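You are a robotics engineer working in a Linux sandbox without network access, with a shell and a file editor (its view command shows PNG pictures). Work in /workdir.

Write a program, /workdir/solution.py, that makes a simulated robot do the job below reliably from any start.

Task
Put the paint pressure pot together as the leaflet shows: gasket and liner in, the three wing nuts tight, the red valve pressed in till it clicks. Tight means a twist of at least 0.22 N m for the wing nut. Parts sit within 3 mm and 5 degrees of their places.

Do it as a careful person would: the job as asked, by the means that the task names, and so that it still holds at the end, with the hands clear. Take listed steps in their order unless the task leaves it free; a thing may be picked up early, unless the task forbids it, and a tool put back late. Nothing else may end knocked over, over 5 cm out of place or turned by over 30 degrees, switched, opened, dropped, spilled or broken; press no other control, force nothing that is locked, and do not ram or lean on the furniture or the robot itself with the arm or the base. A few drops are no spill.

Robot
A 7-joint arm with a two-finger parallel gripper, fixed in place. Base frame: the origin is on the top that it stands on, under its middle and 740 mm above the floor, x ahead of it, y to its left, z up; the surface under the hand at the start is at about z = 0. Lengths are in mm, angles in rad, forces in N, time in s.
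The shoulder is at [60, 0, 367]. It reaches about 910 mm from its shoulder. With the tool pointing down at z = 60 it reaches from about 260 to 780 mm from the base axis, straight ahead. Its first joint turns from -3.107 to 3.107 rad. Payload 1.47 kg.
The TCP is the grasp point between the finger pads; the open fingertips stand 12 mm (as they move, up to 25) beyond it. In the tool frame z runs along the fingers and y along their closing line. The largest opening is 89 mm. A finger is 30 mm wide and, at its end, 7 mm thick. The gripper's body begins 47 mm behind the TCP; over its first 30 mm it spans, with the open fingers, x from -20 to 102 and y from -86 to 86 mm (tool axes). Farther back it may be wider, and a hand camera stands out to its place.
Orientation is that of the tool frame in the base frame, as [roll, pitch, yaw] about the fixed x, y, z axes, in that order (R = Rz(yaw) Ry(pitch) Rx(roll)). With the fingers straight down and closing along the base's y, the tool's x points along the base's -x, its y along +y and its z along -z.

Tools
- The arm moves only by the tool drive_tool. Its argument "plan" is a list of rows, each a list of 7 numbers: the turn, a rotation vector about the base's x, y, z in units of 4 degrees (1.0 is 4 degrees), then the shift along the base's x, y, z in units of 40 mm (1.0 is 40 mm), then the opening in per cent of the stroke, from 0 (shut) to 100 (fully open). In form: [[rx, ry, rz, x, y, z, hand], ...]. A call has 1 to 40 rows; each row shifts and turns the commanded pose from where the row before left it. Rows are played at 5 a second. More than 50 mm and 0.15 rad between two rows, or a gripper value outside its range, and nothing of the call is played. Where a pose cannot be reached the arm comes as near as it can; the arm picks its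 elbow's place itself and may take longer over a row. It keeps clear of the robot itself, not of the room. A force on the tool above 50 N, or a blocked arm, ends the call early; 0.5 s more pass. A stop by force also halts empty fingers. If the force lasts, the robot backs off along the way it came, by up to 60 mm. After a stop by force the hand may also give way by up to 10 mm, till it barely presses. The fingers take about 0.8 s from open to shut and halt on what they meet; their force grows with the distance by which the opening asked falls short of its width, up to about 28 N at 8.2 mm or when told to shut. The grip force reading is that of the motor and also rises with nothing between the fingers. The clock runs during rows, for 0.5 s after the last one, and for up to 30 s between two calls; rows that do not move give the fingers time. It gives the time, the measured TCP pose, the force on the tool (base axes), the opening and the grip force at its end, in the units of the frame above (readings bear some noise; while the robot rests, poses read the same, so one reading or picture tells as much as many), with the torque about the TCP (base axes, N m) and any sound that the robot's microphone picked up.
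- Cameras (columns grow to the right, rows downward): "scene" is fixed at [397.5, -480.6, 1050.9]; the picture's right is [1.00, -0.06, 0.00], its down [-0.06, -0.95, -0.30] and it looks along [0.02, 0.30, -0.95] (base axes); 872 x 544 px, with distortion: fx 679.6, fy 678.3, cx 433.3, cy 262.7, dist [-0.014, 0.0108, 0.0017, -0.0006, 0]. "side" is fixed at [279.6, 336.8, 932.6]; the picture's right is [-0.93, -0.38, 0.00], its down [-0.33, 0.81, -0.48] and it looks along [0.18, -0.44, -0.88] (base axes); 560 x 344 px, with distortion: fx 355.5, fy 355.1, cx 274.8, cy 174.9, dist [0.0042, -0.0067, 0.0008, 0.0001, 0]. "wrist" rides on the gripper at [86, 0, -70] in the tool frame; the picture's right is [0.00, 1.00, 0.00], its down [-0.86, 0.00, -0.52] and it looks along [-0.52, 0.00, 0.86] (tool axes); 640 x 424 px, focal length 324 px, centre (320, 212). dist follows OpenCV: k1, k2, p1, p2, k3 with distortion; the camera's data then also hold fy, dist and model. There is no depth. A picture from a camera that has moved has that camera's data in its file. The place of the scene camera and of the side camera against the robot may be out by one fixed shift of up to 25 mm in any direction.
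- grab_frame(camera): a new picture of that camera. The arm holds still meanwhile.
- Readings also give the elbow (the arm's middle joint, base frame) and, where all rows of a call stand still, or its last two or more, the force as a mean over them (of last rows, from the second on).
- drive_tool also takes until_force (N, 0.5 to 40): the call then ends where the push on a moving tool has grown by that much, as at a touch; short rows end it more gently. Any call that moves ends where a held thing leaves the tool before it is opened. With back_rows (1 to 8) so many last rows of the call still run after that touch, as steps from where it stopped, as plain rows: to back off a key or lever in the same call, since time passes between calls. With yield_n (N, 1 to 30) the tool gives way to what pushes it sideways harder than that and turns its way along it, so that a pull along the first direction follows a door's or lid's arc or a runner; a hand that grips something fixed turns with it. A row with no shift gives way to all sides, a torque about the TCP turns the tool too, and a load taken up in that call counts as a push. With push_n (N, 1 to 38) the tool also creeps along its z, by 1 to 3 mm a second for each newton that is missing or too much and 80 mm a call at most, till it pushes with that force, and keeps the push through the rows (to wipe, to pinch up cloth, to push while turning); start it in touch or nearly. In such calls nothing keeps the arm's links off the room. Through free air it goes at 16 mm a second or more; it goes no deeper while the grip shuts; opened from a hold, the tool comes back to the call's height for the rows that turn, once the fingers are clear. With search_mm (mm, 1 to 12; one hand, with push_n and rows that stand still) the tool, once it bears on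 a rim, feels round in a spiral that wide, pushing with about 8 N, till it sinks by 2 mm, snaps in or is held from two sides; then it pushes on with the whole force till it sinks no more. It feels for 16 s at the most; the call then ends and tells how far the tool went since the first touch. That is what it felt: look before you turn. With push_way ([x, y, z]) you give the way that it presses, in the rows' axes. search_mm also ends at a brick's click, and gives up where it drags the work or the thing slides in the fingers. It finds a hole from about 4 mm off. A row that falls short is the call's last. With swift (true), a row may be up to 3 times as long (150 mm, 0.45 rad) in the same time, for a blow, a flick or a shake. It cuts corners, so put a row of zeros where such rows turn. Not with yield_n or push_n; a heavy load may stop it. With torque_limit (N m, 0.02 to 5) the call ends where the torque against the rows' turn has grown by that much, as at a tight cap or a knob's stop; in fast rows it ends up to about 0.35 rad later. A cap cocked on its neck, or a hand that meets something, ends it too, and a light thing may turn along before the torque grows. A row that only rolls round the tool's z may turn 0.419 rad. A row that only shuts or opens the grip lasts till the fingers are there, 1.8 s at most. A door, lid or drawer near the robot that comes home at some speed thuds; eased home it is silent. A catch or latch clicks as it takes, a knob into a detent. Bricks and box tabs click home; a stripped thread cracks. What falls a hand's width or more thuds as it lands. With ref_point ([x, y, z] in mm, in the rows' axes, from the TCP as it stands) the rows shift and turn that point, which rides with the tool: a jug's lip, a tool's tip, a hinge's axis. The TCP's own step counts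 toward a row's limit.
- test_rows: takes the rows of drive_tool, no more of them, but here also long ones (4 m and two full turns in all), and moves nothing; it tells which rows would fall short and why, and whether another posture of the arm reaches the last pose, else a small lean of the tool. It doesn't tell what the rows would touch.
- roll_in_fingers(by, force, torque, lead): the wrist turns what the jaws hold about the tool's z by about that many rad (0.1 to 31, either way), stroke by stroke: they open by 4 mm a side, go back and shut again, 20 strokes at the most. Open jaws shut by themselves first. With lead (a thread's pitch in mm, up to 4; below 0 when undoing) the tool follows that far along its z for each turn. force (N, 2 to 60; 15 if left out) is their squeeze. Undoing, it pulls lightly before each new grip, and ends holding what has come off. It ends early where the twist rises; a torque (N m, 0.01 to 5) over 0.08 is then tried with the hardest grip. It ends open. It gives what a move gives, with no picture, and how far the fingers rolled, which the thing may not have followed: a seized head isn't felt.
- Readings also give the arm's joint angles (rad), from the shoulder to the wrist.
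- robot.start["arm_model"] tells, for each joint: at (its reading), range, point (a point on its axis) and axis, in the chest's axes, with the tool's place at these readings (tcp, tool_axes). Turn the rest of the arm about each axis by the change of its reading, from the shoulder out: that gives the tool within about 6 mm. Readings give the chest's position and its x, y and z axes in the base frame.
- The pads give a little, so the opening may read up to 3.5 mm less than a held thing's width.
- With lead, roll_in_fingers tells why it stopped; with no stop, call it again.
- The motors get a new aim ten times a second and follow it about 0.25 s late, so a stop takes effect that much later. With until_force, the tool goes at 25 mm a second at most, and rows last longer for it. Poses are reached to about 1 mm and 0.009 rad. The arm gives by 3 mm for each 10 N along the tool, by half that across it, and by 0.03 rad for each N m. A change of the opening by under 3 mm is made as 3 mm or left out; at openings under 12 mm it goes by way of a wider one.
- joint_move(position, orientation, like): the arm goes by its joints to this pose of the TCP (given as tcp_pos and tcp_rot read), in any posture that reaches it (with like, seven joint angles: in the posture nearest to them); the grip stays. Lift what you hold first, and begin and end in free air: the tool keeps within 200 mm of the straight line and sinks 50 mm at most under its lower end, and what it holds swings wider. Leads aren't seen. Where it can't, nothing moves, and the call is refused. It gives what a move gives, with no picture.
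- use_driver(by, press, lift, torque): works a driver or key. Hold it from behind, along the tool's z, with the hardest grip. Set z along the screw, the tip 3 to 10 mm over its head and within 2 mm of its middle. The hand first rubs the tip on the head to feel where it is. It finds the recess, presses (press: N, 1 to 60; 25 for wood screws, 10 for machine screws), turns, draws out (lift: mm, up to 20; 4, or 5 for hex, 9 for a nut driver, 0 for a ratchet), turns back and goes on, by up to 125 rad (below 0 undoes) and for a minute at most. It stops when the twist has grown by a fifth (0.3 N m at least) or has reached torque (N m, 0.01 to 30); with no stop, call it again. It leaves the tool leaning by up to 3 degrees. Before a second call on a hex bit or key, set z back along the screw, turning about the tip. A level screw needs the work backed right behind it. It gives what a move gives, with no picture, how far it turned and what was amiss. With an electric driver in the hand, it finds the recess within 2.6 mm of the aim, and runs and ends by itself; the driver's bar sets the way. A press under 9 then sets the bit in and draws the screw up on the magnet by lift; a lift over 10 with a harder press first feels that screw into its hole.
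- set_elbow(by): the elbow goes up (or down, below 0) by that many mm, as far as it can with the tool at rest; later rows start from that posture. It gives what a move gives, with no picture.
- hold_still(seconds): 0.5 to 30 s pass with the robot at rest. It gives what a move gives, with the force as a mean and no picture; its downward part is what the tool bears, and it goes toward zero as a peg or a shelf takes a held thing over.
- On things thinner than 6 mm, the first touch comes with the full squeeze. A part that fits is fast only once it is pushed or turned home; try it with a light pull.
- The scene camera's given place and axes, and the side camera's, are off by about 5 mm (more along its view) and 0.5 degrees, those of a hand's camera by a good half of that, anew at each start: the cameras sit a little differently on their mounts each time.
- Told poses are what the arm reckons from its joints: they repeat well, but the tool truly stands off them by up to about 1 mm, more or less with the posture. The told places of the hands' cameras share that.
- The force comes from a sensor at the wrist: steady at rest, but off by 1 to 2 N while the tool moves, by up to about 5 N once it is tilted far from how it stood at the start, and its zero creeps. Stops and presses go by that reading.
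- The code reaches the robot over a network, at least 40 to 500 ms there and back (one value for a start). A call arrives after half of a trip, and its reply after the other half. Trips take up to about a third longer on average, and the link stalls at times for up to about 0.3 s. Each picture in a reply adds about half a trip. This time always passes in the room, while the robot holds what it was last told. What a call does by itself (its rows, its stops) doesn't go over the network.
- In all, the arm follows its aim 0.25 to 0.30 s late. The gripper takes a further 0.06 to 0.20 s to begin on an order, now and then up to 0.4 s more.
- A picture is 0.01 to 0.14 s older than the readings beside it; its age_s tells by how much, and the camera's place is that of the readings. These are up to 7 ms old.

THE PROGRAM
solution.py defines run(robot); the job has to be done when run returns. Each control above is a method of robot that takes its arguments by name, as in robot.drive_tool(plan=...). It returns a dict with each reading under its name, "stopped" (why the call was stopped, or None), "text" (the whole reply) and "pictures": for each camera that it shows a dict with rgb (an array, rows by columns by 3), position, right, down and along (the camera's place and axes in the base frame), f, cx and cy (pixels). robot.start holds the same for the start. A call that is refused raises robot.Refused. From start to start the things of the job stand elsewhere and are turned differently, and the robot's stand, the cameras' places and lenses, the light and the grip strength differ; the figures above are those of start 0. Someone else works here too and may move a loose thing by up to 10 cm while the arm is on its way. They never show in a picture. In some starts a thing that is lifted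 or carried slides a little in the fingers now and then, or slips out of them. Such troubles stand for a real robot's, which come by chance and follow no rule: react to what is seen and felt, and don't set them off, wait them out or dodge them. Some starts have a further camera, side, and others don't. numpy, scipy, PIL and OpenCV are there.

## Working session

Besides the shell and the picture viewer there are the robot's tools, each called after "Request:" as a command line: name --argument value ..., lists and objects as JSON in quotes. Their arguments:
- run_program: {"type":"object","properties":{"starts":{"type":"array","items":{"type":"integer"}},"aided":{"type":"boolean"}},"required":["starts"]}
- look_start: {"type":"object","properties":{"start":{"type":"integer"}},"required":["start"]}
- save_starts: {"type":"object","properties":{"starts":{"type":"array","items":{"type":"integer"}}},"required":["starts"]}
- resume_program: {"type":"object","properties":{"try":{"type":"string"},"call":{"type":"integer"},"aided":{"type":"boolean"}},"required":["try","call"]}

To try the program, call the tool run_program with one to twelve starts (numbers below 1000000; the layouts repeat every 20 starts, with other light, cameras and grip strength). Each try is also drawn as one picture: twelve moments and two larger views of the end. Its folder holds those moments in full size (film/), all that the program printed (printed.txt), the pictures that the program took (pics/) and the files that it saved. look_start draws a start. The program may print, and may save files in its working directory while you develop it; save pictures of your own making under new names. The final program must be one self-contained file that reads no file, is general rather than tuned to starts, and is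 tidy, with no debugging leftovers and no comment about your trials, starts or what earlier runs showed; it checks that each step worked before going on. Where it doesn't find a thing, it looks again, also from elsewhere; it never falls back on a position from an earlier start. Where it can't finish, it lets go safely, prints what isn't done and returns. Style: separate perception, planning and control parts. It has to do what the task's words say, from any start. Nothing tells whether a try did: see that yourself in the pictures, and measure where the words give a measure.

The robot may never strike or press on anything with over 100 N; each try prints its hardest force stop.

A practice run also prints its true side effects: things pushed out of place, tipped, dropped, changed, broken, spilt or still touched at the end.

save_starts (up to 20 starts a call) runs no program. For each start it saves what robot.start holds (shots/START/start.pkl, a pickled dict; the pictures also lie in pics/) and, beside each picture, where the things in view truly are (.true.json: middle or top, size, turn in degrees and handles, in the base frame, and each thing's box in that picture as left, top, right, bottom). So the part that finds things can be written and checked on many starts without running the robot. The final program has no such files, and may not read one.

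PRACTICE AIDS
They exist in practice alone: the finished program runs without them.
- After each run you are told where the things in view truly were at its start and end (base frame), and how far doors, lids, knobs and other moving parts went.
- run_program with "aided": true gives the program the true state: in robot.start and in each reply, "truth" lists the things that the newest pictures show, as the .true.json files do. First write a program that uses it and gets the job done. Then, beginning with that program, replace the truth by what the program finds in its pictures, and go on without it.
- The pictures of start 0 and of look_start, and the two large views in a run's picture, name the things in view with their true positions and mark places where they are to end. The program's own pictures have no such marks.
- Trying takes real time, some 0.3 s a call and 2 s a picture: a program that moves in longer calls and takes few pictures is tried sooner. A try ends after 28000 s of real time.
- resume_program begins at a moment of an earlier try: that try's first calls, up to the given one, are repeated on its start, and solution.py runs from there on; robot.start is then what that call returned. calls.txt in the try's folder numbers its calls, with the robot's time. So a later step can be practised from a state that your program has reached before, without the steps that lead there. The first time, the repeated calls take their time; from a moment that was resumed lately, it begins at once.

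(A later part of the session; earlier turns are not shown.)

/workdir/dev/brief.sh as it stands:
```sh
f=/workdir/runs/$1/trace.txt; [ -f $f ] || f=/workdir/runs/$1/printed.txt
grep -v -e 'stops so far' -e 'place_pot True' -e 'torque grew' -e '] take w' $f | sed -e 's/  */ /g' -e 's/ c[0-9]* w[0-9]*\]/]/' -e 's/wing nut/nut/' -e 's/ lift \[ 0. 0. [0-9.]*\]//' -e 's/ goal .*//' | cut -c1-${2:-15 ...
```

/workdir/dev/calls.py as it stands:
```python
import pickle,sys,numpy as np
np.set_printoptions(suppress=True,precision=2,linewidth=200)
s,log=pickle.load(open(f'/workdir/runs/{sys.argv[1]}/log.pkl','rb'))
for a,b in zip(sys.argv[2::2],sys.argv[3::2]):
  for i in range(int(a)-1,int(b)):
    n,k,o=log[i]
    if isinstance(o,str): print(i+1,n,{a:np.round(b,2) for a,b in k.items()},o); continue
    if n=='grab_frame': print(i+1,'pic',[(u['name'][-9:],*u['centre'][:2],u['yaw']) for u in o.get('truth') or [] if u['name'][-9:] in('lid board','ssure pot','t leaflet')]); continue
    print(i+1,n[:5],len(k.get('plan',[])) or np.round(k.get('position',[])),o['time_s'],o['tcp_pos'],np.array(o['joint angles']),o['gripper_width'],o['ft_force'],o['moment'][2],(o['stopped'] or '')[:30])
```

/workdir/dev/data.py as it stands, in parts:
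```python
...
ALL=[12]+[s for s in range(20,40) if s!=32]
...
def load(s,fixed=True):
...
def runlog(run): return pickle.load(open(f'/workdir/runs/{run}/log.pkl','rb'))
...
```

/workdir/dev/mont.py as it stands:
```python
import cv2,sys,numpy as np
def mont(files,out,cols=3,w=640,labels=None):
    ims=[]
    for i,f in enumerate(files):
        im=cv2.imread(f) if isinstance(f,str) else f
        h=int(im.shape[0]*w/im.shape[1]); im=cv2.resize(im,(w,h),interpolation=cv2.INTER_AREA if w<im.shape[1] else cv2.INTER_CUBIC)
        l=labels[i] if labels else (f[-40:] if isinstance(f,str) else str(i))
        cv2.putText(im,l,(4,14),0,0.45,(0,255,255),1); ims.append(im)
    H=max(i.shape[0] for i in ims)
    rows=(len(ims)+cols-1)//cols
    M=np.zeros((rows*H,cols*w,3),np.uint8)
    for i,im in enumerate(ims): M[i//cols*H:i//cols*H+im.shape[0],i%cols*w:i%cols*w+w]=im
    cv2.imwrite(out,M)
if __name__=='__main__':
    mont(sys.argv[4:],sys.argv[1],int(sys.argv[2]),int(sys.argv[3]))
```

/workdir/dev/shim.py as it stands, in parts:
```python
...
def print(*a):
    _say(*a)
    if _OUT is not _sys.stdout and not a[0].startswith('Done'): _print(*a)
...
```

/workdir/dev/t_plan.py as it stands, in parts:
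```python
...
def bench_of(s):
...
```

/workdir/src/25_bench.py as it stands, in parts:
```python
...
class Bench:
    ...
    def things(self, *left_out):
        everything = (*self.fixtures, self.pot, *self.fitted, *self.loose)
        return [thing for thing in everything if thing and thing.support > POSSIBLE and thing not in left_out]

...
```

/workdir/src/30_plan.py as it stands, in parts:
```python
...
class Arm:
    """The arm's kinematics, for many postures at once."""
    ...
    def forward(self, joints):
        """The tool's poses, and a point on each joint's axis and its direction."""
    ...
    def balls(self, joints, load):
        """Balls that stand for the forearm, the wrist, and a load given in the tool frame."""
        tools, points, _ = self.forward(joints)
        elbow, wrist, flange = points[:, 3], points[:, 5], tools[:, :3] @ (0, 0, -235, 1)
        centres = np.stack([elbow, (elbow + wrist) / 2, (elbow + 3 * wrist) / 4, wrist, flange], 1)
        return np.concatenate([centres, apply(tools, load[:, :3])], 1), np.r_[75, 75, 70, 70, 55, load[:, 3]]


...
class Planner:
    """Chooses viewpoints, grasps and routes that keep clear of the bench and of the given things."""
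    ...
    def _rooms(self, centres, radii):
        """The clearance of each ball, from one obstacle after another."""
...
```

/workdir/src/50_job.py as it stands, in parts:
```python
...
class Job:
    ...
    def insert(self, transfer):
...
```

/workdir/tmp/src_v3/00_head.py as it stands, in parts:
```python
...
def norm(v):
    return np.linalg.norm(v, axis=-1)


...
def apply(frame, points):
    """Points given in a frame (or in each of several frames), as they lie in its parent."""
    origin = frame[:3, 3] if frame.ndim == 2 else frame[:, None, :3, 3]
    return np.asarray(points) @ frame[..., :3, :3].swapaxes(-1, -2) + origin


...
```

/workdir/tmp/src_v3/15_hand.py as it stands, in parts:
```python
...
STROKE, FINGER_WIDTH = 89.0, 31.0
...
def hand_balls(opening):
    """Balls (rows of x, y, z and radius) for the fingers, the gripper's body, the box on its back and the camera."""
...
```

```bash
cd /workdir/dev; cat > t_refuse.py <<'E'
from data import *
rows=[]
for d in sorted(glob.glob('/workdir/runs/02[1-9]_*')):
    run=os.path.basename(d); s,log=runlog(run); arm=Arm(s); q=np.array(s['joint angles'])
    for i,(n,k,o) in enumerate(log):
        if n=='joint_move':
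            like=np.array(k['like']); path=np.linspace(q,like,30); T,pts,ax=arm.forward(path); P=T[:,:3,3]
            sink=min(P[0,2],P[-1,2])-P[:,2].min(); dd=P[-1]-P[0]; t=np.clip((P-P[0])@dd/max(dd@dd,1e-6),0,1); dev=norm(P-P[0]-t[:,None]*dd).max()
            cam=apply(T,np.array([[90,0,-84.]]))[:,0]
            def seg(p,a,b): t=np.clip(np.sum((p-a)*(b-a),1)/np.sum((b-a)**2,1),0,1); return norm(p-a-t[:,None]*(b-a))
            fore=seg(cam,pts[:,3],pts[:,5]).min(); col=norm((cam-arm.shoulder)[:,:2]).min()
            ref=isinstance(o,str); dev_q=0 if ref or o['stopped'] else np.abs(np.array(o['joint angles'])-like).max()
            rows.append((ref,sink,dev,fore,col,path[:,5].min(),path[:,5].max(),path[:,3].max(),dev_q))
            if ref or dev_q>0.3: print('REF' if ref else 'DIFF %.1f'%dev_q,run,i+1,'sink %.0f dev %.0f fore %.0f col %.0f'%(sink,dev,fore,col),q,like)
        if not isinstance(o,str) and 'joint angles' in o: q=np.array(o['joint angles'])
R=np.array(rows); A=R[R[:,0]==0]; print(len(R),len(A)); print(np.percentile(A,[0,0.1,1,50,99,99.9,100],axis=0)); print(np.transpose(s['arm_model']['range']))
E
python3 t_refuse.py | sed 's/  */ /g'
```

```text
DIFF 0.3 021_start43 19 sink 0 dev 37 fore 186 col 476 [ 1.65 0.11 0.05 1.87 -0.44 1.32 2.01] [ 0.77 0.01 0.02 2.17 -0.22 1.04 1.47]
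DIFF 0.4 022_start50 19 sink 0 dev 45 fore 186 col 480 [ 1.62 0.11 0.07 1.87 -0.44 1.32 2.01] [ 0.68 0.02 0.03 2.16 -0.22 1.04 1.39]
DIFF 0.3 024_start78 19 sink 0 dev 36 fore 186 col 468 [ 1.63 0.11 0.06 1.87 -0.44 1.32 2.01] [ 0.8 0.01 0.04 2.11 -0.29 1.13 1.68]
DIFF 0.5 024_start79 20 sink 0 dev 40 fore 199 col 480 [ 0.82 0.04 -0.05 2.07 -0.29 1.13 1.61] [-0.15 -0.01 0.02 2.26 -0.15 0.95 1.22]
DIFF 0.3 025_start63 19 sink 0 dev 37 fore 186 col 477 [ 1.66 0.11 0.03 1.87 -0.43 1.32 2. ] [ 0.78 0.01 0.01 2.17 -0.22 1.04 1.47]
DIFF 0.3 025_start66 20 sink 0 dev 24 fore 197 col 477 [ 0.99 0.06 -0.02 2.06 -0.29 1.13 1.68] [ 0.24 0.01 0.01 2.24 -0.15 0.95 1.34]
DIFF 0.4 025_start67 2 sink 0 dev 37 fore 226 col 512 [ 0.39 -0.1 0. 1.97 -0.13 1.32 -0.67] [-0.4 0.01 0.04 1.92 -0.28 1.32 0.66]
DIFF 0.3 025_start67 64 sink 0 dev 2 fore 232 col 433 [ 0.63 -0.06 0.21 2.65 0.52 0.56 0.19] [ 1. 0.04 0. 2.61 -0. 0.5 -0.11]
REF 025_start67 107 sink 0 dev 162 fore 165 col 452 [ 0.57 1.03 -0.17 0.92 -0.2 0.78 2.87] [-0.34 -0.41 0.7 1.94 -0.33 -0.27 0.86]
DIFF 0.4 025_start67 150 sink 0 dev 67 fore 197 col 439 [ 0.89 0.09 0.14 2.32 -0.02 0.73 -1.69] [-0.09 -0.02 0.07 2.23 -0.22 1.02 0.19]
DIFF 0.4 025_start70 21 sink 0 dev 45 fore 186 col 480 [ 1.62 0.11 0.07 1.87 -0.44 1.32 2.01] [ 0.67 0.02 0.04 2.16 -0.22 1.04 1.39]
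DIFF 0.3 025_start74 59 sink 0 dev 13 fore 214 col 379 [ 0.47 -0.18 0.02 2.69 0.21 0.58 1.16] [ 1.05 0.04 -0. 2.52 0. 0.58 0.84]
REF 025_start76 235 sink 53 dev 74 fore 124 col 469 [-0.49 0.98 -0. 0.88 0.01 1.26 0.29] [-0.75 0.95 0.04 1.36 0.71 2.24 -2.61]
DIFF 0.4 025_start77 593 sink 0 dev 25 fore 184 col 401 [ 1.73 -0.14 0.01 2.15 -0.42 1.31 2.06] [ 0.93 0.03 0.01 2.24 -0.21 0.96 1.62]
DIFF 0.3 025_start77 642 sink 0 dev 2 fore 221 col 473 [-0.09 -0.04 -0.18 2.41 -0.01 0.76 -0.89] [-0.54 -0.05 -0. 2.46 0.39 0.74 0.21]
DIFF 0.3 026_start63 19 sink 0 dev 37 fore 186 col 477 [ 1.64 0.11 0.05 1.87 -0.44 1.32 2.01] [ 0.77 0.01 0.02 2.17 -0.22 1.04 1.47]
REF 026_start63 482 sink 0 dev 77 fore 121 col 247 [-2.05 1.85 2.4 3. -1.41 2.72 2.33] [-1.99 1.01 1.05 2.99 -2.24 1.77 2.88]
REF 026_start63 485 sink 0 dev 11 fore 164 col 258 [-2.45 -0.25 2.14 2.93 -1.59 0.66 3.06] [-2.32 0.64 1.95 2.97 -1.76 1.47 2.73]
REF 026_start63 487 sink 0 dev 39 fore 158 col 288 [-2.56 0.42 2.2 2.96 -1.68 1.23 2.76] [-2.19 1.54 1.76 3.01 -1.94 2.28 2.4 ]
REF 026_start63 489 sink 0 dev 22 fore 164 col 247 [-2.65 0.59 2.23 2.98 -1.52 1.32 2.54] [-1.99 1.01 1.05 2.99 -2.24 1.77 2.88]
REF 026_start63 494 sink 0 dev 18 fore 163 col 241 [-2.94 0.05 2.71 3. -1.43 0.89 2.89] [-2.42 0.94 2.32 3.01 -1.54 1.78 2.75]
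REF 026_start63 496 sink 0 dev 18 fore 106 col 241 [-2.62 0.79 2.49 3.01 -1.47 1.59 2.75] [-1.9 1.82 1.92 3.02 -1.66 2.67 2.62]
REF 026_start63 498 sink 0 dev 16 fore 59 col 221 [-2.59 0.81 2.46 3.05 -1.26 1.53 2.5 ] [-1.58 1.79 2.36 2.78 -1.12 2.89 2.86]
REF 026_start63 681 sink 13 dev 16 fore 172 col 516 [-0.38 0.56 -0.07 1.97 -1.16 1.18 2.47] [-0.1 0.37 0. 1.98 0.04 1.31 0.07]
DIFF 0.3 026_start67 2 sink 0 dev 36 fore 226 col 512 [ 0.31 -0.09 0.07 1.96 -0.12 1.32 -0.68] [-0.4 0.01 0.04 1.92 -0.28 1.32 0.66]
DIFF 0.8 026_start67 158 sink 0 dev 76 fore 165 col 530 [-0.21 0.21 0.69 1.21 -0. 0.48 2.81] [-1.02 -0.28 1.53 1.57 0.23 -0.21 2.87]
REF 026_start67 161 sink 0 dev 58 fore 183 col 445 [-1.24 -0.37 1.84 1.48 1.06 -0.28 2.09] [-1.6 -1.85 0.8 2.44 -0.32 -1.17 1.58]
DIFF 0.3 026_start67 163 sink 0 dev 4 fore 170 col 464 [-1.25 -0.36 1.85 1.48 1.03 -0.3 2.07] [-0.46 -0.49 0.76 2.22 -0.3 -0.22 2.56]
REF 026_start67 186 sink 0 dev 50 fore 206 col 204 [-0.89 -0.53 0.69 2.5 -0.75 -0.01 -0.85] [-1.8 -1.44 1.41 2.99 -1.15 -1.24 -1.27]
REF 026_start67 189 sink 0 dev 135 fore 199 col 183 [-0.48 -0.29 0.14 2.87 -2.31 0.09 -0.67] [-1.72 -1.84 1.85 3.01 -0.72 -1.48 -1.03]
REF 026_start67 196 sink 0 dev 13 fore 207 col 207 [-0.98 -0.54 0.49 2.91 -1.88 -0.24 -1.14] [-0.26 -0.4 0.07 2.84 -1.09 0.36 -1.38]
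REF 026_start67 561 sink 0 dev 15 fore 173 col 409 [-0.56 0.3 0.05 2.21 1.08 0.77 0.95] [-0.2 0.13 0.01 2.43 1.1 1.03 -2.45]
REF 026_start67 816 sink 0 dev 14 fore 173 col 308 [-0.39 -0.09 0.02 2.72 1.51 0.54 0.86] [-0.17 0.06 0.01 2.52 1.22 0.94 -2.43]
REF 026_start77 750 sink 0 dev 51 fore 179 col 476 [-1.14 0.23 0.03 2.25 1.38 0.76 -2.24] [-0.62 0.28 0.01 2.04 0.49 1.37 0.58]
REF 026_start80 464 sink 0 dev 25 fore 187 col 404 [-0.93 0.2 0.01 2.37 1.63 0.38 1.01] [-0.58 -0.34 -0.04 2.67 1.31 0.68 -1.98]
DIFF 0.3 026_start82 2 sink 0 dev 42 fore 225 col 503 [ 0.46 -0.15 0.07 2.02 -0.12 1.33 -0.53] [-0.32 -0.02 0.03 1.94 -0.28 1.32 0.74]
REF 026_start82 636 sink 2 dev 26 fore 177 col 409 [ 0.07 0.1 -0.01 2.38 -1.45 0.34 -1.25] [ 0.86 0.11 -0.01 2.41 -1.73 0.56 2.29]
DIFF 0.3 026_start83 19 sink 0 dev 37 fore 186 col 476 [ 1.64 0.1 0.05 1.88 -0.44 1.32 2. ] [ 0.76 0. 0.03 2.18 -0.22 1.04 1.47]
REF 026_start83 482 sink 0 dev 41 fore 174 col 367 [-0.97 0.22 0. 2.35 1.56 0.41 1.02] [-0.33 -0.22 -0.02 2.82 1.64 0.68 -2.41]
REF 026_start83 529 sink 0 dev 32 fore 174 col 330 [-1.12 -0.04 0.02 2.66 1.33 0.62 0.87] [-0.3 -0.24 -0.02 2.84 1.72 0.64 -2.41]
REF 026_start83 636 sink 2 dev 69 fore 170 col 294 [ 0.28 -0.24 0.05 2.64 -0.28 0.55 -2.58] [-0.49 0.47 -0.04 1.87 -0.91 1.18 2.01]
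DIFF 0.3 026_start84 497 sink 0 dev 23 fore 198 col 483 [-0.41 0.09 0.03 2.1 -0.23 1.04 1.64] [ 0.18 0.02 -0. 2.25 -0. 0.87 1.23]
DIFF 0.3 026_start84 499 sink 0 dev 0 fore 199 col 443 [-0.12 0.02 0.3 2.25 -0.01 0.88 1.23] [ 0.27 -0.01 0. 2.28 -0. 0.87 -1.61]
DIFF 0.3 026_start84 517 sink 0 dev 25 fore 197 col 405 [ 0.89 -0.15 0.06 2.36 -0.2 1.03 1.69] [ 0.18 0.02 -0. 2.25 -0. 0.87 1.23]
DIFF 0.4 026_start85 21 sink 0 dev 44 fore 186 col 480 [ 1.63 0.11 0.06 1.87 -0.44 1.32 2.01] [ 0.69 0. 0.03 2.18 -0.22 1.04 1.4 ]
REF 026_start85 510 sink 0 dev 76 fore 167 col 266 [ 0.17 -0.33 0.01 2.73 -0.25 0.52 -2.76] [-0.52 0.75 -0.04 1.39 -0.63 1.57 2.18]
REF 026_start85 584 sink 0 dev 37 fore 181 col 353 [-0.54 0.41 -0.08 2.05 -0.94 0.86 2.17] [ 0.26 -0.01 0. 2.55 -1.05 1.07 -0.69]
REF 026_start85 718 sink 0 dev 47 fore 175 col 360 [-0.56 0.44 -0.06 2. -0.91 0.9 -0.96] [ 0.05 -0.28 0.02 2.85 -1.62 0.67 2.36]
DIFF 0.3 026_start86 22 sink 0 dev 24 fore 197 col 478 [ 0.96 0.05 0.01 2.06 -0.29 1.13 1.67] [ 0.24 0.01 0.02 2.24 -0.15 0.95 1.34]
REF 026_start86 590 sink 20 dev 39 fore 191 col 531 [-1.01 0.34 -0.02 2.03 0.43 1.16 -1.07] [-0.62 0.53 -0.05 1.84 -0.79 1.04 1.86]
REF 026_start86 686 sink 20 dev 40 fore 191 col 531 [-1.01 0.35 -0.03 2.03 0.44 1.17 -1.08] [-0.62 0.53 -0.05 1.85 -0.8 1.03 1.87]
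REF 026_start86 714 sink 0 dev 26 fore 172 col 385 [-0.63 0.42 -0.07 2.03 -0.98 0.82 -1.02] [-0.05 -0.02 0. 2.65 -1.37 0.86 2.47]
DIFF 0.3 026_start87 55 sink 0 dev 26 fore 220 col 425 [ 0.3 -0.1 -0.06 2.61 0.37 0.46 0.96] [ 1. -0.03 -0. 2.59 -0. 0.59 0.79]
REF 026_start87 111 sink 0 dev 17 fore 160 col 381 [ 0.15 -0.37 0.03 2.74 0.01 0.78 0.79] [-0.15 0.58 0.03 1.72 0.76 1.83 -2.55]
REF 026_start87 656 sink 0 dev 24 fore 173 col 322 [-0.01 -0.05 -0.07 2.68 -1.47 0.55 -0.87] [ 0.71 0.13 -0.01 2.47 -1.23 0.94 2.45]
DIFF 0.4 026_start88 473 sink 0 dev 11 fore 210 col 380 [-0.55 0.21 0.03 2.18 0.33 1.27 -1.3 ] [ 0.24 0.02 -0. 2.36 -0.3 1.41 -0.32]
6138 6108
[[ 0. 0. 0. 83.49 145.14 -1.19 -1.02 0.86 0. ]
 [ 0. 0. 0. 127.14 156.18 -0.93 -0.68 0.88 0. ]
 [ 0. 0. 0.05 164.79 180.45 0.17 0.31 1.02 0. ]
 [ 0. 0. 4.15 216.64 454.12 0.71 0.85 2.41 0.02]
 [ 0. 14.86 60.65 232.5 777.83 1.65 1.81 3.01 0.21]
 [ 0. 34.5 92.64 232.6 826.34 2.14 2.2 3.03 0.36]
 [ 0. 47.17 128.59 232.62 835.92 2.77 2.93 3.03 0.82]]
[[-3.05 -2.02 -3.05 -0.05 -3.05 -1.66 -3.05]
 [ 3.05 2.06 3.05 3.16 3.05 3.11 3.05]]
```

```bash
cd /workdir; sh dev/brief.sh 026_start67 150 | sed -n '22,52p'; python3 dev/calls.py 026_start67 152 200 | sed 's/  */ /g' | grep -v pic
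```

```text
[58 120s] Done: the gasket.
[62 126s] place 2v liner [259.2 313.1 7.9] T0.0 Y-17 s0.93 | err [ 0.2 1.1 -0.4] T0 Y-91.0
[62 126s] to_seat w58 cost 0.03 lean 0/0 tipz 73.0
[72 144s] see_in_hand d [ 0.5 -0.3 5.6] r [ 0.1 -1.5 -0.8] w57.3 liner [467.7 136.5 147.6] T1.5 Y-57 s0.85 | err [0.9 0.5 0.2] T1 Y-137.0
[74 146s] see_in_hand d [ 0.4 -0.2 -0.2] r [0.1 0. 0.6] w57.3 liner [468.9 136.2 153.2] T0.1 Y-58 s0.86 | err [ 0.8 1.3 -0.1] T0 Y-137.0
[77 151s] see_in_hand d [-0.2 0. 0.1] r [-0.1 0. 6.2] w57.3 liner [468. 135.8 107.8] T0.1 Y-64 s0.85 | err [-0. 0.9 -0.5] T0 Y-137.0
[79 160s] move False left [0.2 0.3 4.5] F [-0.3, 0.1, 1.0]
[86 168s] place 2v liner [468.9 136.7 18.3] T0.0 Y-61 s0.91 | err [0.9 1.7 0. ] T0 Y-138.0
[86 168s] Done: the liner.
[90 174s] place 2v lid [246.5 419.1 56.7] T72.1 Y3 s0.21 | err [-509.8 148.7 1.5] T57 Y144.0
[100 202s] place 2v lid [563.8 405.1 64.5] T0.0 Y83 s0.10 | err [-198.3 118.9 6.5] T57 Y144.0
[104 214s] place 2v lid [ 558.4 -170.1 46.6] T59.2 Y5 s0.13 | err [-209.2 -435.2 1. ] T57 Y144.0
[136 278s] place 2v lid [233.3 398.4 46. ] T93.4 Y-4 s0.20 | err [-523.1 113.1 -5.9] T57 Y144.0
[143 297s] place 2v lid [774.9 288.1 48.7] T57.0 Y-5 s0.56 | err [0. 2.5 1.8] T57 Y144.0
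[148 313s] place 4v lid [775. 288.1 46. ] T56.8 Y-0 s0.70 | err [ 0.9 1.8 -0.6] T57 Y144.0
[148 313s] to_seat w26 cost 2.31 lean 30/70 tipz 41.8
[159 349s] ! joint_move ['the wrist leant on something, up to 76 N', 'stopped: the arm was blocked (hand on something outside); the commanded pose is 
[160 350s] ! joint_move ['the wrist leant on something, up to 38 N', 'stopped: the arm was blocked; the commanded pose is now the measured one']
[161 350s] REFUSED joint_move it found no way there; nothing moved
[162 352s] ! drive_tool ['the wrist leant on something, up to 33 N', 'stopped in row 2: the arm was blocked; the commanded pose is now the measured on
[162 352s] Trying again: the arm finds no clear way.
[163 355s] ! joint_move ['the wrist leant on something, up to 4 N']
[167 362s] see_in_hand d [0.9 0.1 5.5] r [ 1. -0.9 0.2] w24.9 lid [ 404.2 -105.8 79.7] T55.5 Y104 s0.20 | err [-2.2 -1. 9.4] T40 Y-113.0
[169 366s] move False left [ 0.2 -0.5 24.1] F [-0.4, 0.2, -2.2]
[178 377s] place 2v lid [ 407.1 -104.4 39.7] T55.9 Y26 s0.67 | err [0.5 1. 0.4] T56 Y-114.0
[182 391s] place 4v lid [ 407.2 -104.3 39.7] T55.9 Y26 s0.73 | err [0.6 1.1 0.4] T56 Y-114.0
[182 391s] to_seat w26 cost 0.69 lean 36/20 tipz 27.8
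[186 398s] REFUSED joint_move it found no way there; nothing moved
[189 409s] REFUSED joint_move it found no way there; nothing moved
[196 422s] REFUSED joint_move it found no way there; nothing moved
[200 431s] see_in_hand d [ 1.1 -0.6 0.8] r [0.5 0.6 0.5] w25.5 lid [468.2 137.4 217.1] T0.4 Y-13 s0.82 | err [0.4 1.5 0. ] T0 Y-133.0
152 drive 3 331.6 [787.7, 324.8, 80.4] [ 0.64 1.33 -0.36 0.85 0.01 0.57 2.85] 43.5 [0.0, 0.1, 0.5] -0.03 
153 drive 1 333.1 [787.7, 324.5, 80.0] [ 0.64 1.33 -0.36 0.85 0.01 0.56 2.85] 25.5 [0.0, 0.5, 0.6] -0.04 
154 drive 6 337.9 [787.9, 324.6, 182.9] [ 0.66 1.12 -0.37 0.95 0.02 0.67 2.8 ] 25.5 [-0.1, 0.3, -2.1] -0.05 
155 joint [763. 314. 317.] 340.1 [763.1, 313.3, 317.2] [ 0.56 0.81 -0.14 1.06 -0.25 0.86 2.86] 25.5 [0.5, -0.1, -1.3] 0.0 
156 joint [738. 303. 452.] 341.4 [738.4, 303.0, 452.3] [ 0.54 0.7 -0.07 0.86 -0.27 1.16 2.79] 25.5 [-0.2, 0.2, -2.4] -0.03 
157 joint [685. 262. 794.] 343.2 [686.3, 261.6, 793.6] [-0.21 0.21 0.69 1.21 -0. 0.48 2.81] 25.2 [-0.6, 0.8, -1.0] -0.15 
158 joint [543. 397. 855.] 347.1 [542.3, 397.6, 854.7] [-1.11 -0.31 1.72 1.43 1.04 -0.17 2.06] 25.2 [-0.7, 0.8, -1.6] -0.18 
159 joint [650. 381. 457.] 348.6 [560.6, 401.3, 813.1] [-1.24 -0.35 1.87 1.48 1.03 -0.3 2.08] 25.2 [-2.2, 3.4, 0.0] -0.4 the arm was blocked (hand on s
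160 joint [568. 361. 710.] 350.4 [563.7, 398.5, 812.6] [-1.24 -0.37 1.84 1.48 1.06 -0.28 2.09] 25.2 [-0.2, 0.8, -1.8] -0.16 the arm was blocked; the comma
161 joint_move {'position': array([508.53, 286.28, 610.27]), 'like': array([-1.6 , -1.85, 0.8 , 2.44, -0.32, -1.17, 1.58]), 'orientation': array([ 1.01, -0.87, 2.4 ])} it found no way there; nothing moved
162 drive 40 351.9 [565.3, 395.2, 812.8] [-1.25 -0.36 1.85 1.48 1.03 -0.3 2.07] 25.2 [-1.1, 1.4, -1.9] -0.23 stopped in row 2: the arm was 
163 joint [556. 264. 666.] 354.7 [555.1, 264.6, 666.4] [-0.42 -0.48 0.8 2.23 0.05 -0.22 2.24] 25.2 [-0.5, 0.4, -1.8] -0.11 
164 joint [535. 82. 520.] 356.7 [534.8, 82.4, 520.0] [ 0.14 -0.57 0.04 2.5 0.12 0.22 1.43] 25.2 [-0.1, 0.5, -1.7] -0.09 
165 joint [371. -89. 227.] 360.1 [370.9, -90.0, 228.2] [-0.37 -0.18 -0.03 2.52 0.22 1.02 0.07] 24.9 [-0.4, 0.3, -2.1] -0.02 
166 joint [371. -89. 120.] 361.5 [370.5, -89.0, 120.5] [-0.34 0.11 -0.03 2.59 0.33 0.67 -0.05] 24.9 [-0.1, 0.6, -2.1] 0.0 
168 drive 1 363.7 [370.8, -88.9, 125.2] [-0.33 0.08 -0.03 2.61 0.3 0.66 -0.02] 24.9 [-0.2, 0.3, -2.2] -0.01 
169 drive 14 366.5 [370.7, -89.7, 94.3] [-0.34 0.19 -0.02 2.6 0.35 0.56 -0.07] 24.3 [-0.4, 0.2, -2.2] -0.02 stopped in row 10: the force o
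170 drive 1 367.8 [371.0, -89.7, 94.4] [-0.34 0.19 -0.02 2.6 0.35 0.56 -0.07] 35.1 [-0.4, 0.3, 0.7] -0.02 
171 drive 3 369.1 [376.0, -99.8, 138.2] [-0.34 0.06 -0.05 2.58 0.28 0.71 -0.02] 35.1 [-0.3, 0.2, 0.5] -0.03 
172 drive 1 370.5 [376.0, -99.7, 138.0] [-0.34 0.06 -0.05 2.58 0.28 0.71 -0.02] 44.1 [-0.2, 0.2, 0.4] -0.02 
173 drive 3 371.8 [380.5, -109.8, 181.3] [-0.35 -0.04 -0.07 2.53 0.22 0.86 0.02] 44.1 [0.0, 0.3, 0.1] -0.01 
174 drive 1 373.4 [380.7, -109.6, 181.0] [-0.35 -0.04 -0.07 2.53 0.22 0.86 0.02] 88.8 [0.0, 0.2, 0.2] -0.01 
175 joint [ 422. -113. 185.] 374.9 [421.9, -113.0, 185.5] [-0.3 -0.05 -0.01 2.55 0. 0.64 -0.1 ] 88.8 [0.1, -0.2, 0.7] -0.02 
177 joint [ 386. -149. 178.] 377.4 [386.6, -149.9, 177.9] [-0.42 -0.09 -0.11 2.64 0.45 0.61 0.98] 88.8 [-0.2, 0.4, 0.4] -0.03 
179 joint [409. -62. 163.] 388.5 [409.3, -62.3, 163.2] [-0.12 -0.05 0.04 2.66 -0.49 0.57 -1.55] 88.8 [0.1, 0.2, 0.4] -0.02 
181 joint [475. -62. 147.] 391.1 [475.6, -62.3, 146.9] [ 0.01 0.44 -0.01 2.02 -0.33 1.15 -0.42] 88.8 [0.2, 0.0, 0.1] -0.02 
183 drive 1 394.8 [475.5, -62.0, 147.0] [ 0.01 0.43 -0.01 2.02 -0.33 1.15 -0.43] 43.5 [0.3, 0.0, 0.2] -0.02 
184 joint [476. -62. 178.] 395.9 [475.7, -62.4, 178.1] [ 0.01 0.37 -0.01 2.01 -0.32 1.22 -0.45] 43.5 [0.4, -0.1, 0.3] -0.03 
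185 joint [573. -47. 467.] 398.2 [573.8, -47.1, 466.3] [-0.89 -0.53 0.69 2.5 -0.75 -0.01 -0.85] 43.5 [0.2, 0.1, 0.6] -0.05 
186 joint_move {'position': array([369.62, -76.4 , 178.52]), 'like': array([-1.8 , -1.44, 1.41, 2.99, -1.15, -1.24, -1.27]), 'orientation': array([-3.14, 0.63, 2.63])} it found no way there; nothing moved
187 drive 40 408.0 [380.9, -72.4, 186.4] [-0.46 -0.3 0.15 2.85 -2.31 0.1 -0.64] 43.5 [0.2, 0.2, 0.6] -0.05 
188 drive 1 409.0 [369.8, -75.9, 178.4] [-0.48 -0.29 0.14 2.87 -2.31 0.09 -0.67] 43.5 [1.0, 0.8, 0.3] -0.12 
189 joint_move {'position': array([349.11, -71.35, 108.14]), 'like': array([-1.72, -1.84, 1.85, 3.01, -0.72, -1.48, -1.03]), 'orientation': array([3.14, 0.63, 2.63])} it found no way there; nothing moved
190 drive 15 412.9 [349.0, -71.1, 108.5] [-0.3 -0.02 0.09 2.89 -2.65 0.37 -0.2 ] 43.5 [-0.2, 0.3, 0.5] -0.04 
192 drive 3 416.1 [371.5, -83.9, 71.4] [-0.31 0.21 0.09 2.78 -2.75 0.49 -0.12] 43.5 [0.2, 0.4, 0.3] -0.06 
193 drive 1 417.5 [371.4, -84.5, 71.6] [-0.32 0.21 0.09 2.78 -2.75 0.49 -0.12] 25.5 [0.1, 1.3, 0.7] -0.05 
194 drive 3 419.9 [371.1, -84.0, 114.1] [-0.32 0.01 0.07 2.81 -2.67 0.33 -0.24] 25.5 [0.1, 0.4, -2.2] -0.06 
195 joint [371. -84. 223.] 422.2 [371.8, -84.4, 223.7] [-0.98 -0.54 0.49 2.91 -1.88 -0.24 -1.14] 25.5 [0.5, 0.3, -2.1] -0.07 
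196 joint_move {'position': array([426.55, -88.34, 246.1 ]), 'like': array([-0.26, -0.4 , 0.07, 2.84, -1.09, 0.36, -1.38]), 'orientation': array([3.01, 0.61, 2.13])} it found no way there; nothing moved
197 drive 26 428.4 [426.4, -88.0, 246.0] [-0.49 -0.43 0.31 2.86 -0.94 0.27 -1.49] 25.5 [0.3, 0.4, -2.0] -0.07 
198 joint [470. 133. 269.] 431.0 [470.7, 134.2, 269.3] [ 0.06 0.06 0.11 2.15 0.34 1.12 -2.23] 25.5 [-0.2, 0.2, -2.0] -0.01 
```

View /workdir/runs/026_start67/film.png

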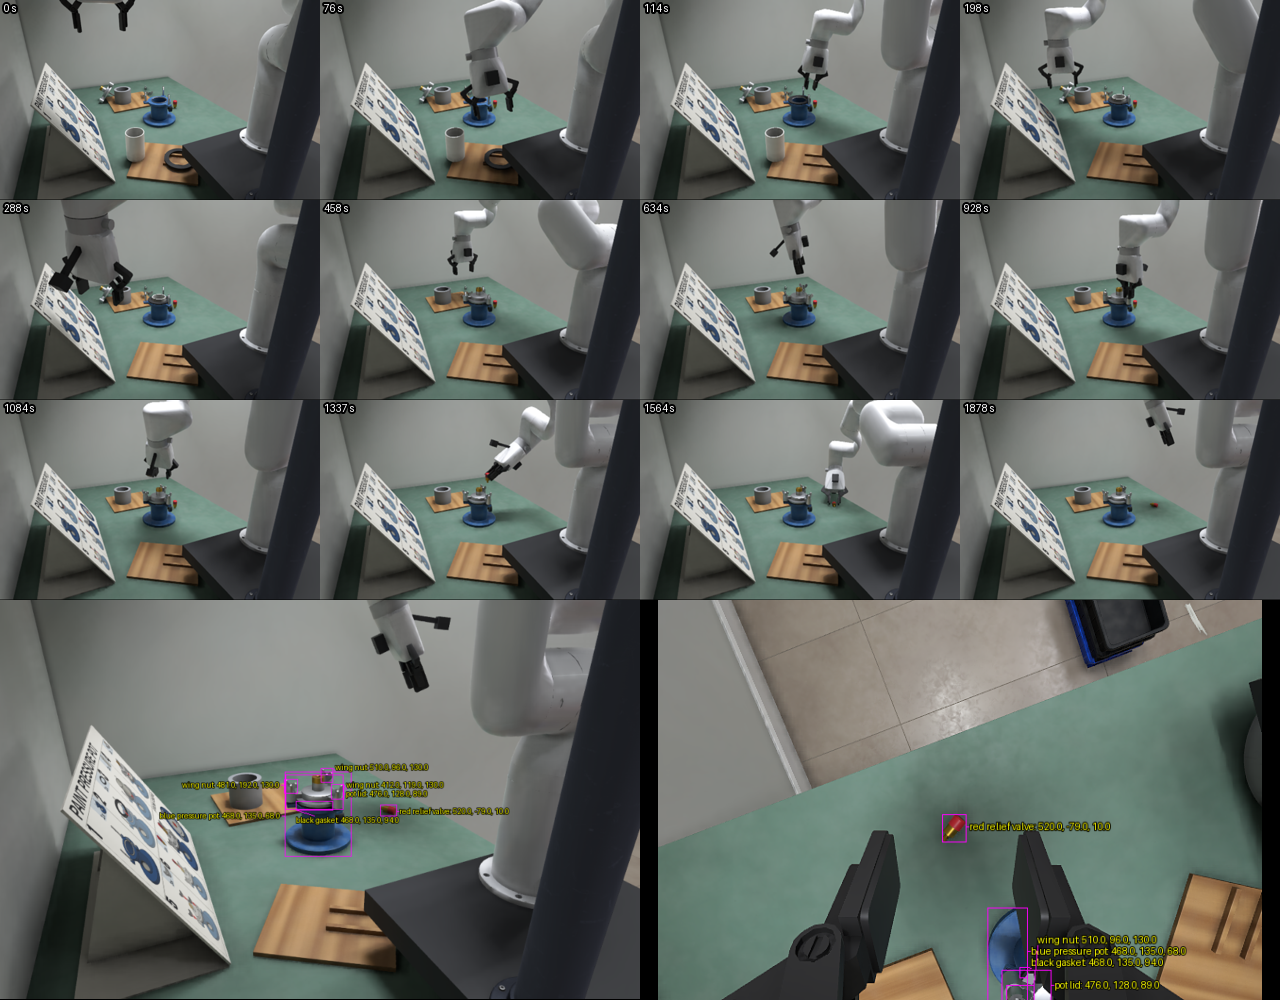

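```bash
cd /workdir/dev; cat > /workdir/tmp/t.py <<'E'
import sys; sys.path.insert(0,'/workdir/dev')
from data import *
for s in ALL:
    st=pickle.load(open(f'/workdir/shots/{s}/start.pkl','rb')); arm=Arm(st); q=np.array(st['joint angles']); c,r=arm.balls(q[None],hand_balls(STROKE))
    print(s,{k:np.round(p['position']) for k,p in st['pictures'].items() if k!='wrist'},q,np.round(st['tcp_pos']),(c[0,:5,2]+r[:5]).round())
for d in sorted(glob.glob('/workdir/runs/02[3-6]_*')):
    run=os.path.basename(d); s,log=runlog(run); arm=Arm(s); Q=np.array([o['joint angles'] for n,k,o in log if not isinstance(o,str) and 'joint angles' in o])[2:]
    c,r=arm.balls(Q,hand_balls(STROKE)); top=c[...,2]+r
    print(run,top[:20,:5].max(0).round(),top[20:,:5].max(0).round(),top[:,5:].max().round(),Q[:,[1,2,4,5]].min(0),Q[:,[1,2,4,5]].max(0))
E
python3 /workdir/tmp/t.py | sed 's/  */ /g'; cd ..; grep -l leant runs/*/trace.txt; for r in 025_start67 026_start67 026_start87; do grep -A14 'survey cam' runs/$r/trace.txt | grep ' lid \['; done
```

```text
12 {'scene': array([ 71., 744., 375.]), 'side': array([ 164., -408., 1443.])} [-1.76 -0.9 1.18 2.2 0.82 1.44 2.23] [453. -95. 328.] [640. 645. 642. 644. 618.]
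20 {'scene': array([-425., -11., 389.]), 'side': array([ 380., -484., 1049.])} [ 1.71 -0.5 -1.1 2.13 -0.46 1.28 -2.34] [444. 168. 358.] [711. 696. 683. 676. 649.]
21 {'scene': array([-128., 541., 512.]), 'side': array([ 472., -565., 1325.])} [-1.1 -0.24 0.62 2.16 0.15 1.19 2.59] [ 439. -174. 357.] [737. 708. 688. 674. 647.]
22 {'scene': array([-347., 482., 370.]), 'side': array([850., -72., 880.])} [ 0.85 -0.52 0.13 2.31 0.07 1.34 -2.19] [234. 280. 398.] [722. 721. 715. 714. 688.]
23 {'scene': array([-264., 441., 500.]), 'side': array([ 505., -607., 949.])} [-0.62 -0.2 0.01 2.22 0. 1.12 2.53] [ 399. -234. 338.] [740. 700. 675. 655. 628.]
24 {'scene': array([-242., -373., 367.]), 'side': array([ 919., -284., 874.])} [ 0.81 -0.45 0.12 2.34 0.05 1.25 -2.24] [260. 283. 372.] [729. 712. 698. 690. 663.]
25 {'scene': array([-231., 375., 382.]), 'side': array([164., 432., 818.])} [-0.7 -0.2 0.06 2.19 0.01 1.16 2.5 ] [ 393. -245. 352.] [740. 707. 685. 669. 642.]
26 {'scene': array([-58., 472., 537.]), 'side': array([ 372., -444., 1041.])} [-1.32 -0.32 0.08 2.1 0.03 1.35 1.89] [ 190. -363. 416.] [737. 738. 733. 734. 707.]
27 {'scene': array([-308., 391., 444.]), 'side': array([ 678., -137., 1064.])} [ 0.67 -0.24 0.04 2.02 0.01 1.35 -2.44] [371. 268. 420.] [739. 741. 736. 737. 711.]
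28 {'scene': array([ 25., 712., 349.]), 'side': array([-639., 282., 1411.])} [ 1.18 -0.88 -0.69 2.27 -0.52 1.62 -2.48] [365. 27. 421.] [660. 702. 718. 738. 711.]
29 {'scene': array([-118., 576., 577.]), 'side': array([ 469., -673., 897.])} [-0.99 -0.23 0.68 2.04 0.15 1.28 2.78] [ 476. -102. 391.] [737. 725. 714. 708. 681.]
30 {'scene': array([ 14., 464., 476.]), 'side': array([-179., -106., 704.])} [-0.73 -0.36 0.06 2.16 0.02 1.34 2.46] [ 353. -230. 410.] [735. 733. 728. 727. 701.]
31 {'scene': array([-310., 524., 503.]), 'side': array([-62., -82., 856.])} [ 1.43 -0.7 -1.03 2. -0.59 1.56 -2.6 ] [464. 5. 421.] [683. 713. 723. 738. 712.]
33 {'scene': array([-230., 796., 588.]), 'side': array([ 373., -493., 1019.])} [-0.78 -0.35 0.43 2.34 0.16 1.12 2.71] [ 420. -112. 331.] [734. 694. 668. 648. 622.]
34 {'scene': array([-236., 601., 346.]), 'side': array([ 440., -540., 1361.])} [-0.98 -0.27 0.52 2.19 0.14 1.19 2.61] [ 433. -163. 359.] [737. 708. 689. 675. 648.]
35 {'scene': array([-396., 410., 460.]), 'side': array([-229., 893., 828.])} [-0.69 -0.35 0.06 2.13 0.02 1.36 2.5 ] [ 368. -217. 417.] [736. 738. 734. 734. 708.]
36 {'scene': array([-46., 532., 572.]), 'side': array([-195., -45., 863.])} [ 1.34 -0.98 -0.98 2.3 -0.76 1.54 -2.46] [414. -10. 353.] [630. 652. 658. 669. 643.]
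37 {'scene': array([-254., 388., 557.]), 'side': array([-296., 1136., 1038.])} [ 1.55 -0.85 -1.08 2.09 -0.73 1.55 -2.47] [462. 13. 383.] [653. 679. 687. 700. 673.]
38 {'scene': array([ 52., -636., 711.]), 'side': array([413., 425., 722.])} [-0.99 -0.2 0.09 2.26 0.02 1.09 2.23] [ 315. -318. 326.] [740. 694. 665. 642. 615.]
39 {'scene': array([119., 467., 435.]), 'side': array([ -54., -714., 889.])} [-0.85 -0.29 0.56 2.1 0.16 1.29 2.79] [457. -87. 394.] [735. 725. 715. 710. 684.]
023_start51 [740. 695. 674. 658. 620.] [738. 655. 610. 571. 557.] 543.0 [-0.18 -0.1 -0.58 0.27] [1.01 0.21 0.36 1.66]
023_start53 [740. 695. 674. 658. 619.] [736. 657. 612. 572. 557.] 542.0 [-0.37 -0.11 -0.43 0.17] [1.02 0.08 1.03 1.32]
023_start54 [739. 695. 674. 658. 618.] [740. 662. 621. 586. 560.] 542.0 [-0.63 -0.19 -0.46 0.15] [1.06 0.15 1.06 1.32]
023_start57 [740. 695. 674. 658. 619.] [740. 665. 623. 585. 559.] 542.0 [-0.51 -0.14 -0.44 0.13] [1.13 0.2 0.88 1.49]
024_start61 [740. 695. 674. 658. 619.] [740. 688. 661. 639. 598.] 542.0 [-0.55 -0.77 -0.79 0.09] [0.89 0.74 1. 1.33]
024_start64 [740. 695. 674. 658. 619.] [740. 689. 662. 639. 599.] 542.0 [-0.52 -0.59 -0.46 0.14] [1.31 0.21 1.29 1.32]
024_start78 [740. 695. 674. 658. 618.] [740. 688. 661. 638. 598.] 541.0 [-0.71 -0.53 -1.41 0.14] [1.23 0.22 1.84 1.32]
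024_start79 [738. 695. 674. 658. 619.] [740. 688. 661. 638. 598.] 542.0 [-0.61 -0.51 -1.44 0.31] [1.12 0.15 1.26 1.35]
025_start60 [740. 695. 674. 658. 619.] [740. 688. 661. 638. 603.] 542.0 [-0.65 -0.24 -1.42 0.15] [1.34 0.35 0.94 1.37]
025_start63 [738. 695. 674. 658. 619.] [740. 688. 661. 638. 598.] 542.0 [-0.43 -0.33 -0.98 0.21] [1.15 0.12 1.3 1.32]
025_start66 [740. 695. 674. 658. 618.] [740. 688. 661. 638. 597.] 542.0 [-0.64 -0.36 -0.56 0.13] [1.33 0.3 1.16 1.48]
025_start67 [740. 696. 675. 659. 620.] [740. 702. 678. 659. 625.] 569.0 [-0.47 -0.37 -0.47 0.11] [1.32 0.31 1.21 1.32]
025_start70 [740. 695. 674. 658. 619.] [740. 688. 661. 638. 598.] 542.0 [-0.43 -0.32 -1.5 0.2 ] [1.36 0.33 0.91 1.33]
025_start71 [740. 696. 675. 658. 619.] [739. 689. 661. 639. 598.] 542.0 [-0.47 -0.44 -0.72 0.25] [1.28 0.52 0.76 1.66]
025_start72 [740. 695. 674. 658. 619.] [740. 689. 662. 640. 599.] 542.0 [-0.63 -0.31 -2.34 -1.18] [1.29 0.55 1.44 2.01]
025_start73 [740. 696. 674. 658. 619.] [739. 689. 661. 638. 598.] 542.0 [-0.36 -0.21 -0.44 0.12] [1.31 0.34 1.06 1.6 ]
025_start74 [739. 695. 674. 658. 619.] [740. 689. 661. 639. 599.] 542.0 [-0.68 -0.24 -1.76 0.13] [1.1 0.43 1.22 1.32]
025_start75 [740. 695. 674. 657. 618.] [740. 689. 661. 639. 599.] 541.0 [-0.86 -0.38 -1.19 0.24] [1.01 0.59 1.62 1.55]
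025_start76 [740. 696. 675. 659. 620.] [740. 688. 661. 639. 598.] 543.0 [-0.72 -0.53 -1.25 0.17] [1.29 0.81 1.07 2.2 ]
025_start77 [740. 696. 675. 659. 619.] [740. 702. 678. 659. 619.] 542.0 [-0.56 -0.35 -1.5 -0.99] [1.45 0.39 1.65 1.49]
026_start63 [739. 695. 674. 658. 619.] [740. 722. 722. 728. 691.] 622.0 [-0.63 -0.3 -2.24 0.19] [1.85 2.71 2.06 2.9 ]
026_start67 [740. 696. 675. 659. 620.] [740. 792. 823. 859. 913.] 898.0 [-0.57 -0.88 -2.75 -0.33] [1.49 1.87 2.72 2.06]
026_start77 [740. 695. 674. 658. 619.] [740. 688. 661. 639. 598.] 542.0 [-0.7 -0.4 -1.77 0.09] [1.44 0.35 2.55 1.84]
026_start80 [739. 695. 674. 658. 619.] [740. 688. 661. 638. 604.] 542.0 [-0.65 -0.61 -2.15 0.11] [1.4 0.24 2.48 1.87]
026_start81 [740. 707. 690. 682. 667.] [740. 688. 661. 639. 599.] 589.0 [-0.56 -0.31 -0.79 0.27] [0.78 0.09 1.03 1.33]
026_start82 [740. 696. 674. 658. 619.] [740. 680. 654. 633. 607.] 542.0 [-0.37 -0.36 -2.19 0.21] [1.26 0.63 2.05 1.93]
026_start83 [739. 695. 674. 658. 619.] [740. 689. 661. 639. 599.] 542.0 [-0.6 -0.54 -2.25 0.05] [1.4 0.49 2.59 2.03]
026_start84 [740. 706. 685. 668. 645.] [740. 722. 709. 700. 674.] 590.0 [-0.57 -0.58 -0.84 0.13] [1.3 0.33 1.48 1.86]
026_start85 [740. 695. 674. 658. 619.] [740. 689. 661. 639. 599.] 541.0 [-0.62 -0.61 -2.4 0.12] [1.39 0.58 1.57 2.03]
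026_start86 [740. 696. 674. 658. 619.] [740. 688. 661. 638. 598.] 542.0 [-0.63 -0.58 -1.75 -1.09] [1.44 0.41 2. 1.95]
026_start87 [740. 695. 674. 658. 619.] [740. 689. 661. 639. 599.] 542.0 [-0.47 -0.53 -2.35 0.11] [1.42 0.35 2.17 2. ]
026_start88 [740. 696. 675. 659. 619.] [740. 660. 616. 586. 559.] 543.0 [-0.85 -0.38 -1.57 0.15] [1.16 0.78 2. 1.76]
runs/026_start67/trace.txt
   lid [238.7 398.   52.5] T92.7 Y-4 s0.37 
   lid [710.8 225.6  68.6] T4.7 Y86 s0.30 
   lid [259.3 398.   62.2] T92.7 Y-2 s0.35 
   lid [760.6 278.8  64.3] T60.3 Y15 s0.44 
   lid [279.8 396.3  49.2] T92.8 Y-13 s0.36 
```

```bash
cd /workdir/dev; cat > /workdir/tmp/t.py <<'E'
import sys; sys.path.insert(0,'/workdir/dev')
from t_plan import *
s,log=runlog('026_start67'); arm=Arm(s); b=bench_of(27); P=Planner(arm,b.mat,b.things()); print(P.planes)
for n in (157,158,159):
    q=np.array(log[n-1][2]['joint angles']); c,r=arm.balls(q[None],hand_balls(26)); print(n,c[0,:5].round(),c[0,-1].round(),[x.min().round() for x in P._rooms(c,r)][:len(P.planes)])
print(log[158][2]['text'][:900])
E
python3 /workdir/tmp/t.py; ls ../runs/026_start67/pics | head -5; python3 - <<'E'
import cv2,numpy as np,glob
a=[cv2.imread(f) for f in sorted(glob.glob('/workdir/runs/026_start67/pics/000*'))]
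a=[cv2.resize(x,(640,400)) for x in a]; cv2.imwrite('/workdir/tmp/a.jpg',np.hstack(a))
E
```

```text
[[  0.     0.     1.     1.  ]
 [  0.96  -0.26  -0.   376.3 ]
 [  0.77  -0.64  -0.   396.02]
 [ -0.05  -1.    -0.   640.22]
 [  0.97   0.26  -0.   376.41]
 [  0.7    0.71  -0.   391.35]
 [ -0.5    0.87  -0.   639.78]
 [ -0.26   0.97  -0.   604.66]
 [ -1.     0.    -0.   950.  ]
 [ -0.95  -0.32  -0.   996.12]]
157 [[164.  12. 646.]
 [311.  78. 717.]
 [384. 110. 753.]
 [457. 143. 789.]
 [490. 150. 858.]] [596. 206. 729.] [np.float64(572.0), np.float64(456.0), np.float64(439.0), np.float64(306.0), np.float64(463.0), np.float64(441.0), np.float64(456.0), np.float64(499.0), np.float64(229.0), np.float64(230.0)]
158 [[ 64. 110. 644.]
 [191. 219. 696.]
 [254. 274. 722.]
 [318. 329. 748.]
 [343. 283. 804.]] [496. 352. 749.] [np.float64(570.0), np.float64(334.0), np.float64(299.0), np.float64(178.0), np.float64(392.0), np.float64(439.0), np.float64(628.0), np.float64(619.0), np.float64(373.0), np.float64(325.0)]
159 [[ 71. 124. 637.]
 [201. 236. 671.]
 [267. 292. 688.]
 [332. 348. 705.]
 [353. 303. 763.]] [511. 359. 707.] [np.float64(563.0), np.float64(337.0), np.float64(296.0), np.float64(169.0), np.float64(402.0), np.float64(454.0), np.float64(637.0), np.float64(631.0), np.float64(355.0), np.float64(308.0)]
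time_s: 348.6
tcp_pos: [560.6, 401.3, 813.1]
tcp_rot: [-0.995, 1.178, -0.588]
ft_force: [-2.2, 3.4, 0.0]
moment: [-0.01, 0.4, -0.4]
gripper_width: 25.2
grip_force: 27.6
joint angles: [-1.241, -0.346, 1.866, 1.484, 1.035, -0.298, 2.082]
elbow: [71.0, 123.9, 638.0]
the wrist leant on something, up to 76 N
chest position: [0.0, -0.1, 367.0]
chest axes: [[1.0, 0.0001, 0.0], [-0.0001, 1.0, 0.0], [0.0, 0.0, 1.0]]
stops so far: 1
stopped: the arm was blocked (hand on something outside); the commanded pose is now the measured one
000_scene.json
000_scene.png
000_side.json
000_side.png
000_wrist.jsonTraceback (most recent call last):
  File "<stdin>", line 3, in <module>
cv2.error: OpenCV(4.12.0) /io/opencv/modules/imgproc/src/resize.cpp:4208: error: (-215:Assertion failed) !ssize.empty() in function 'resize'
```

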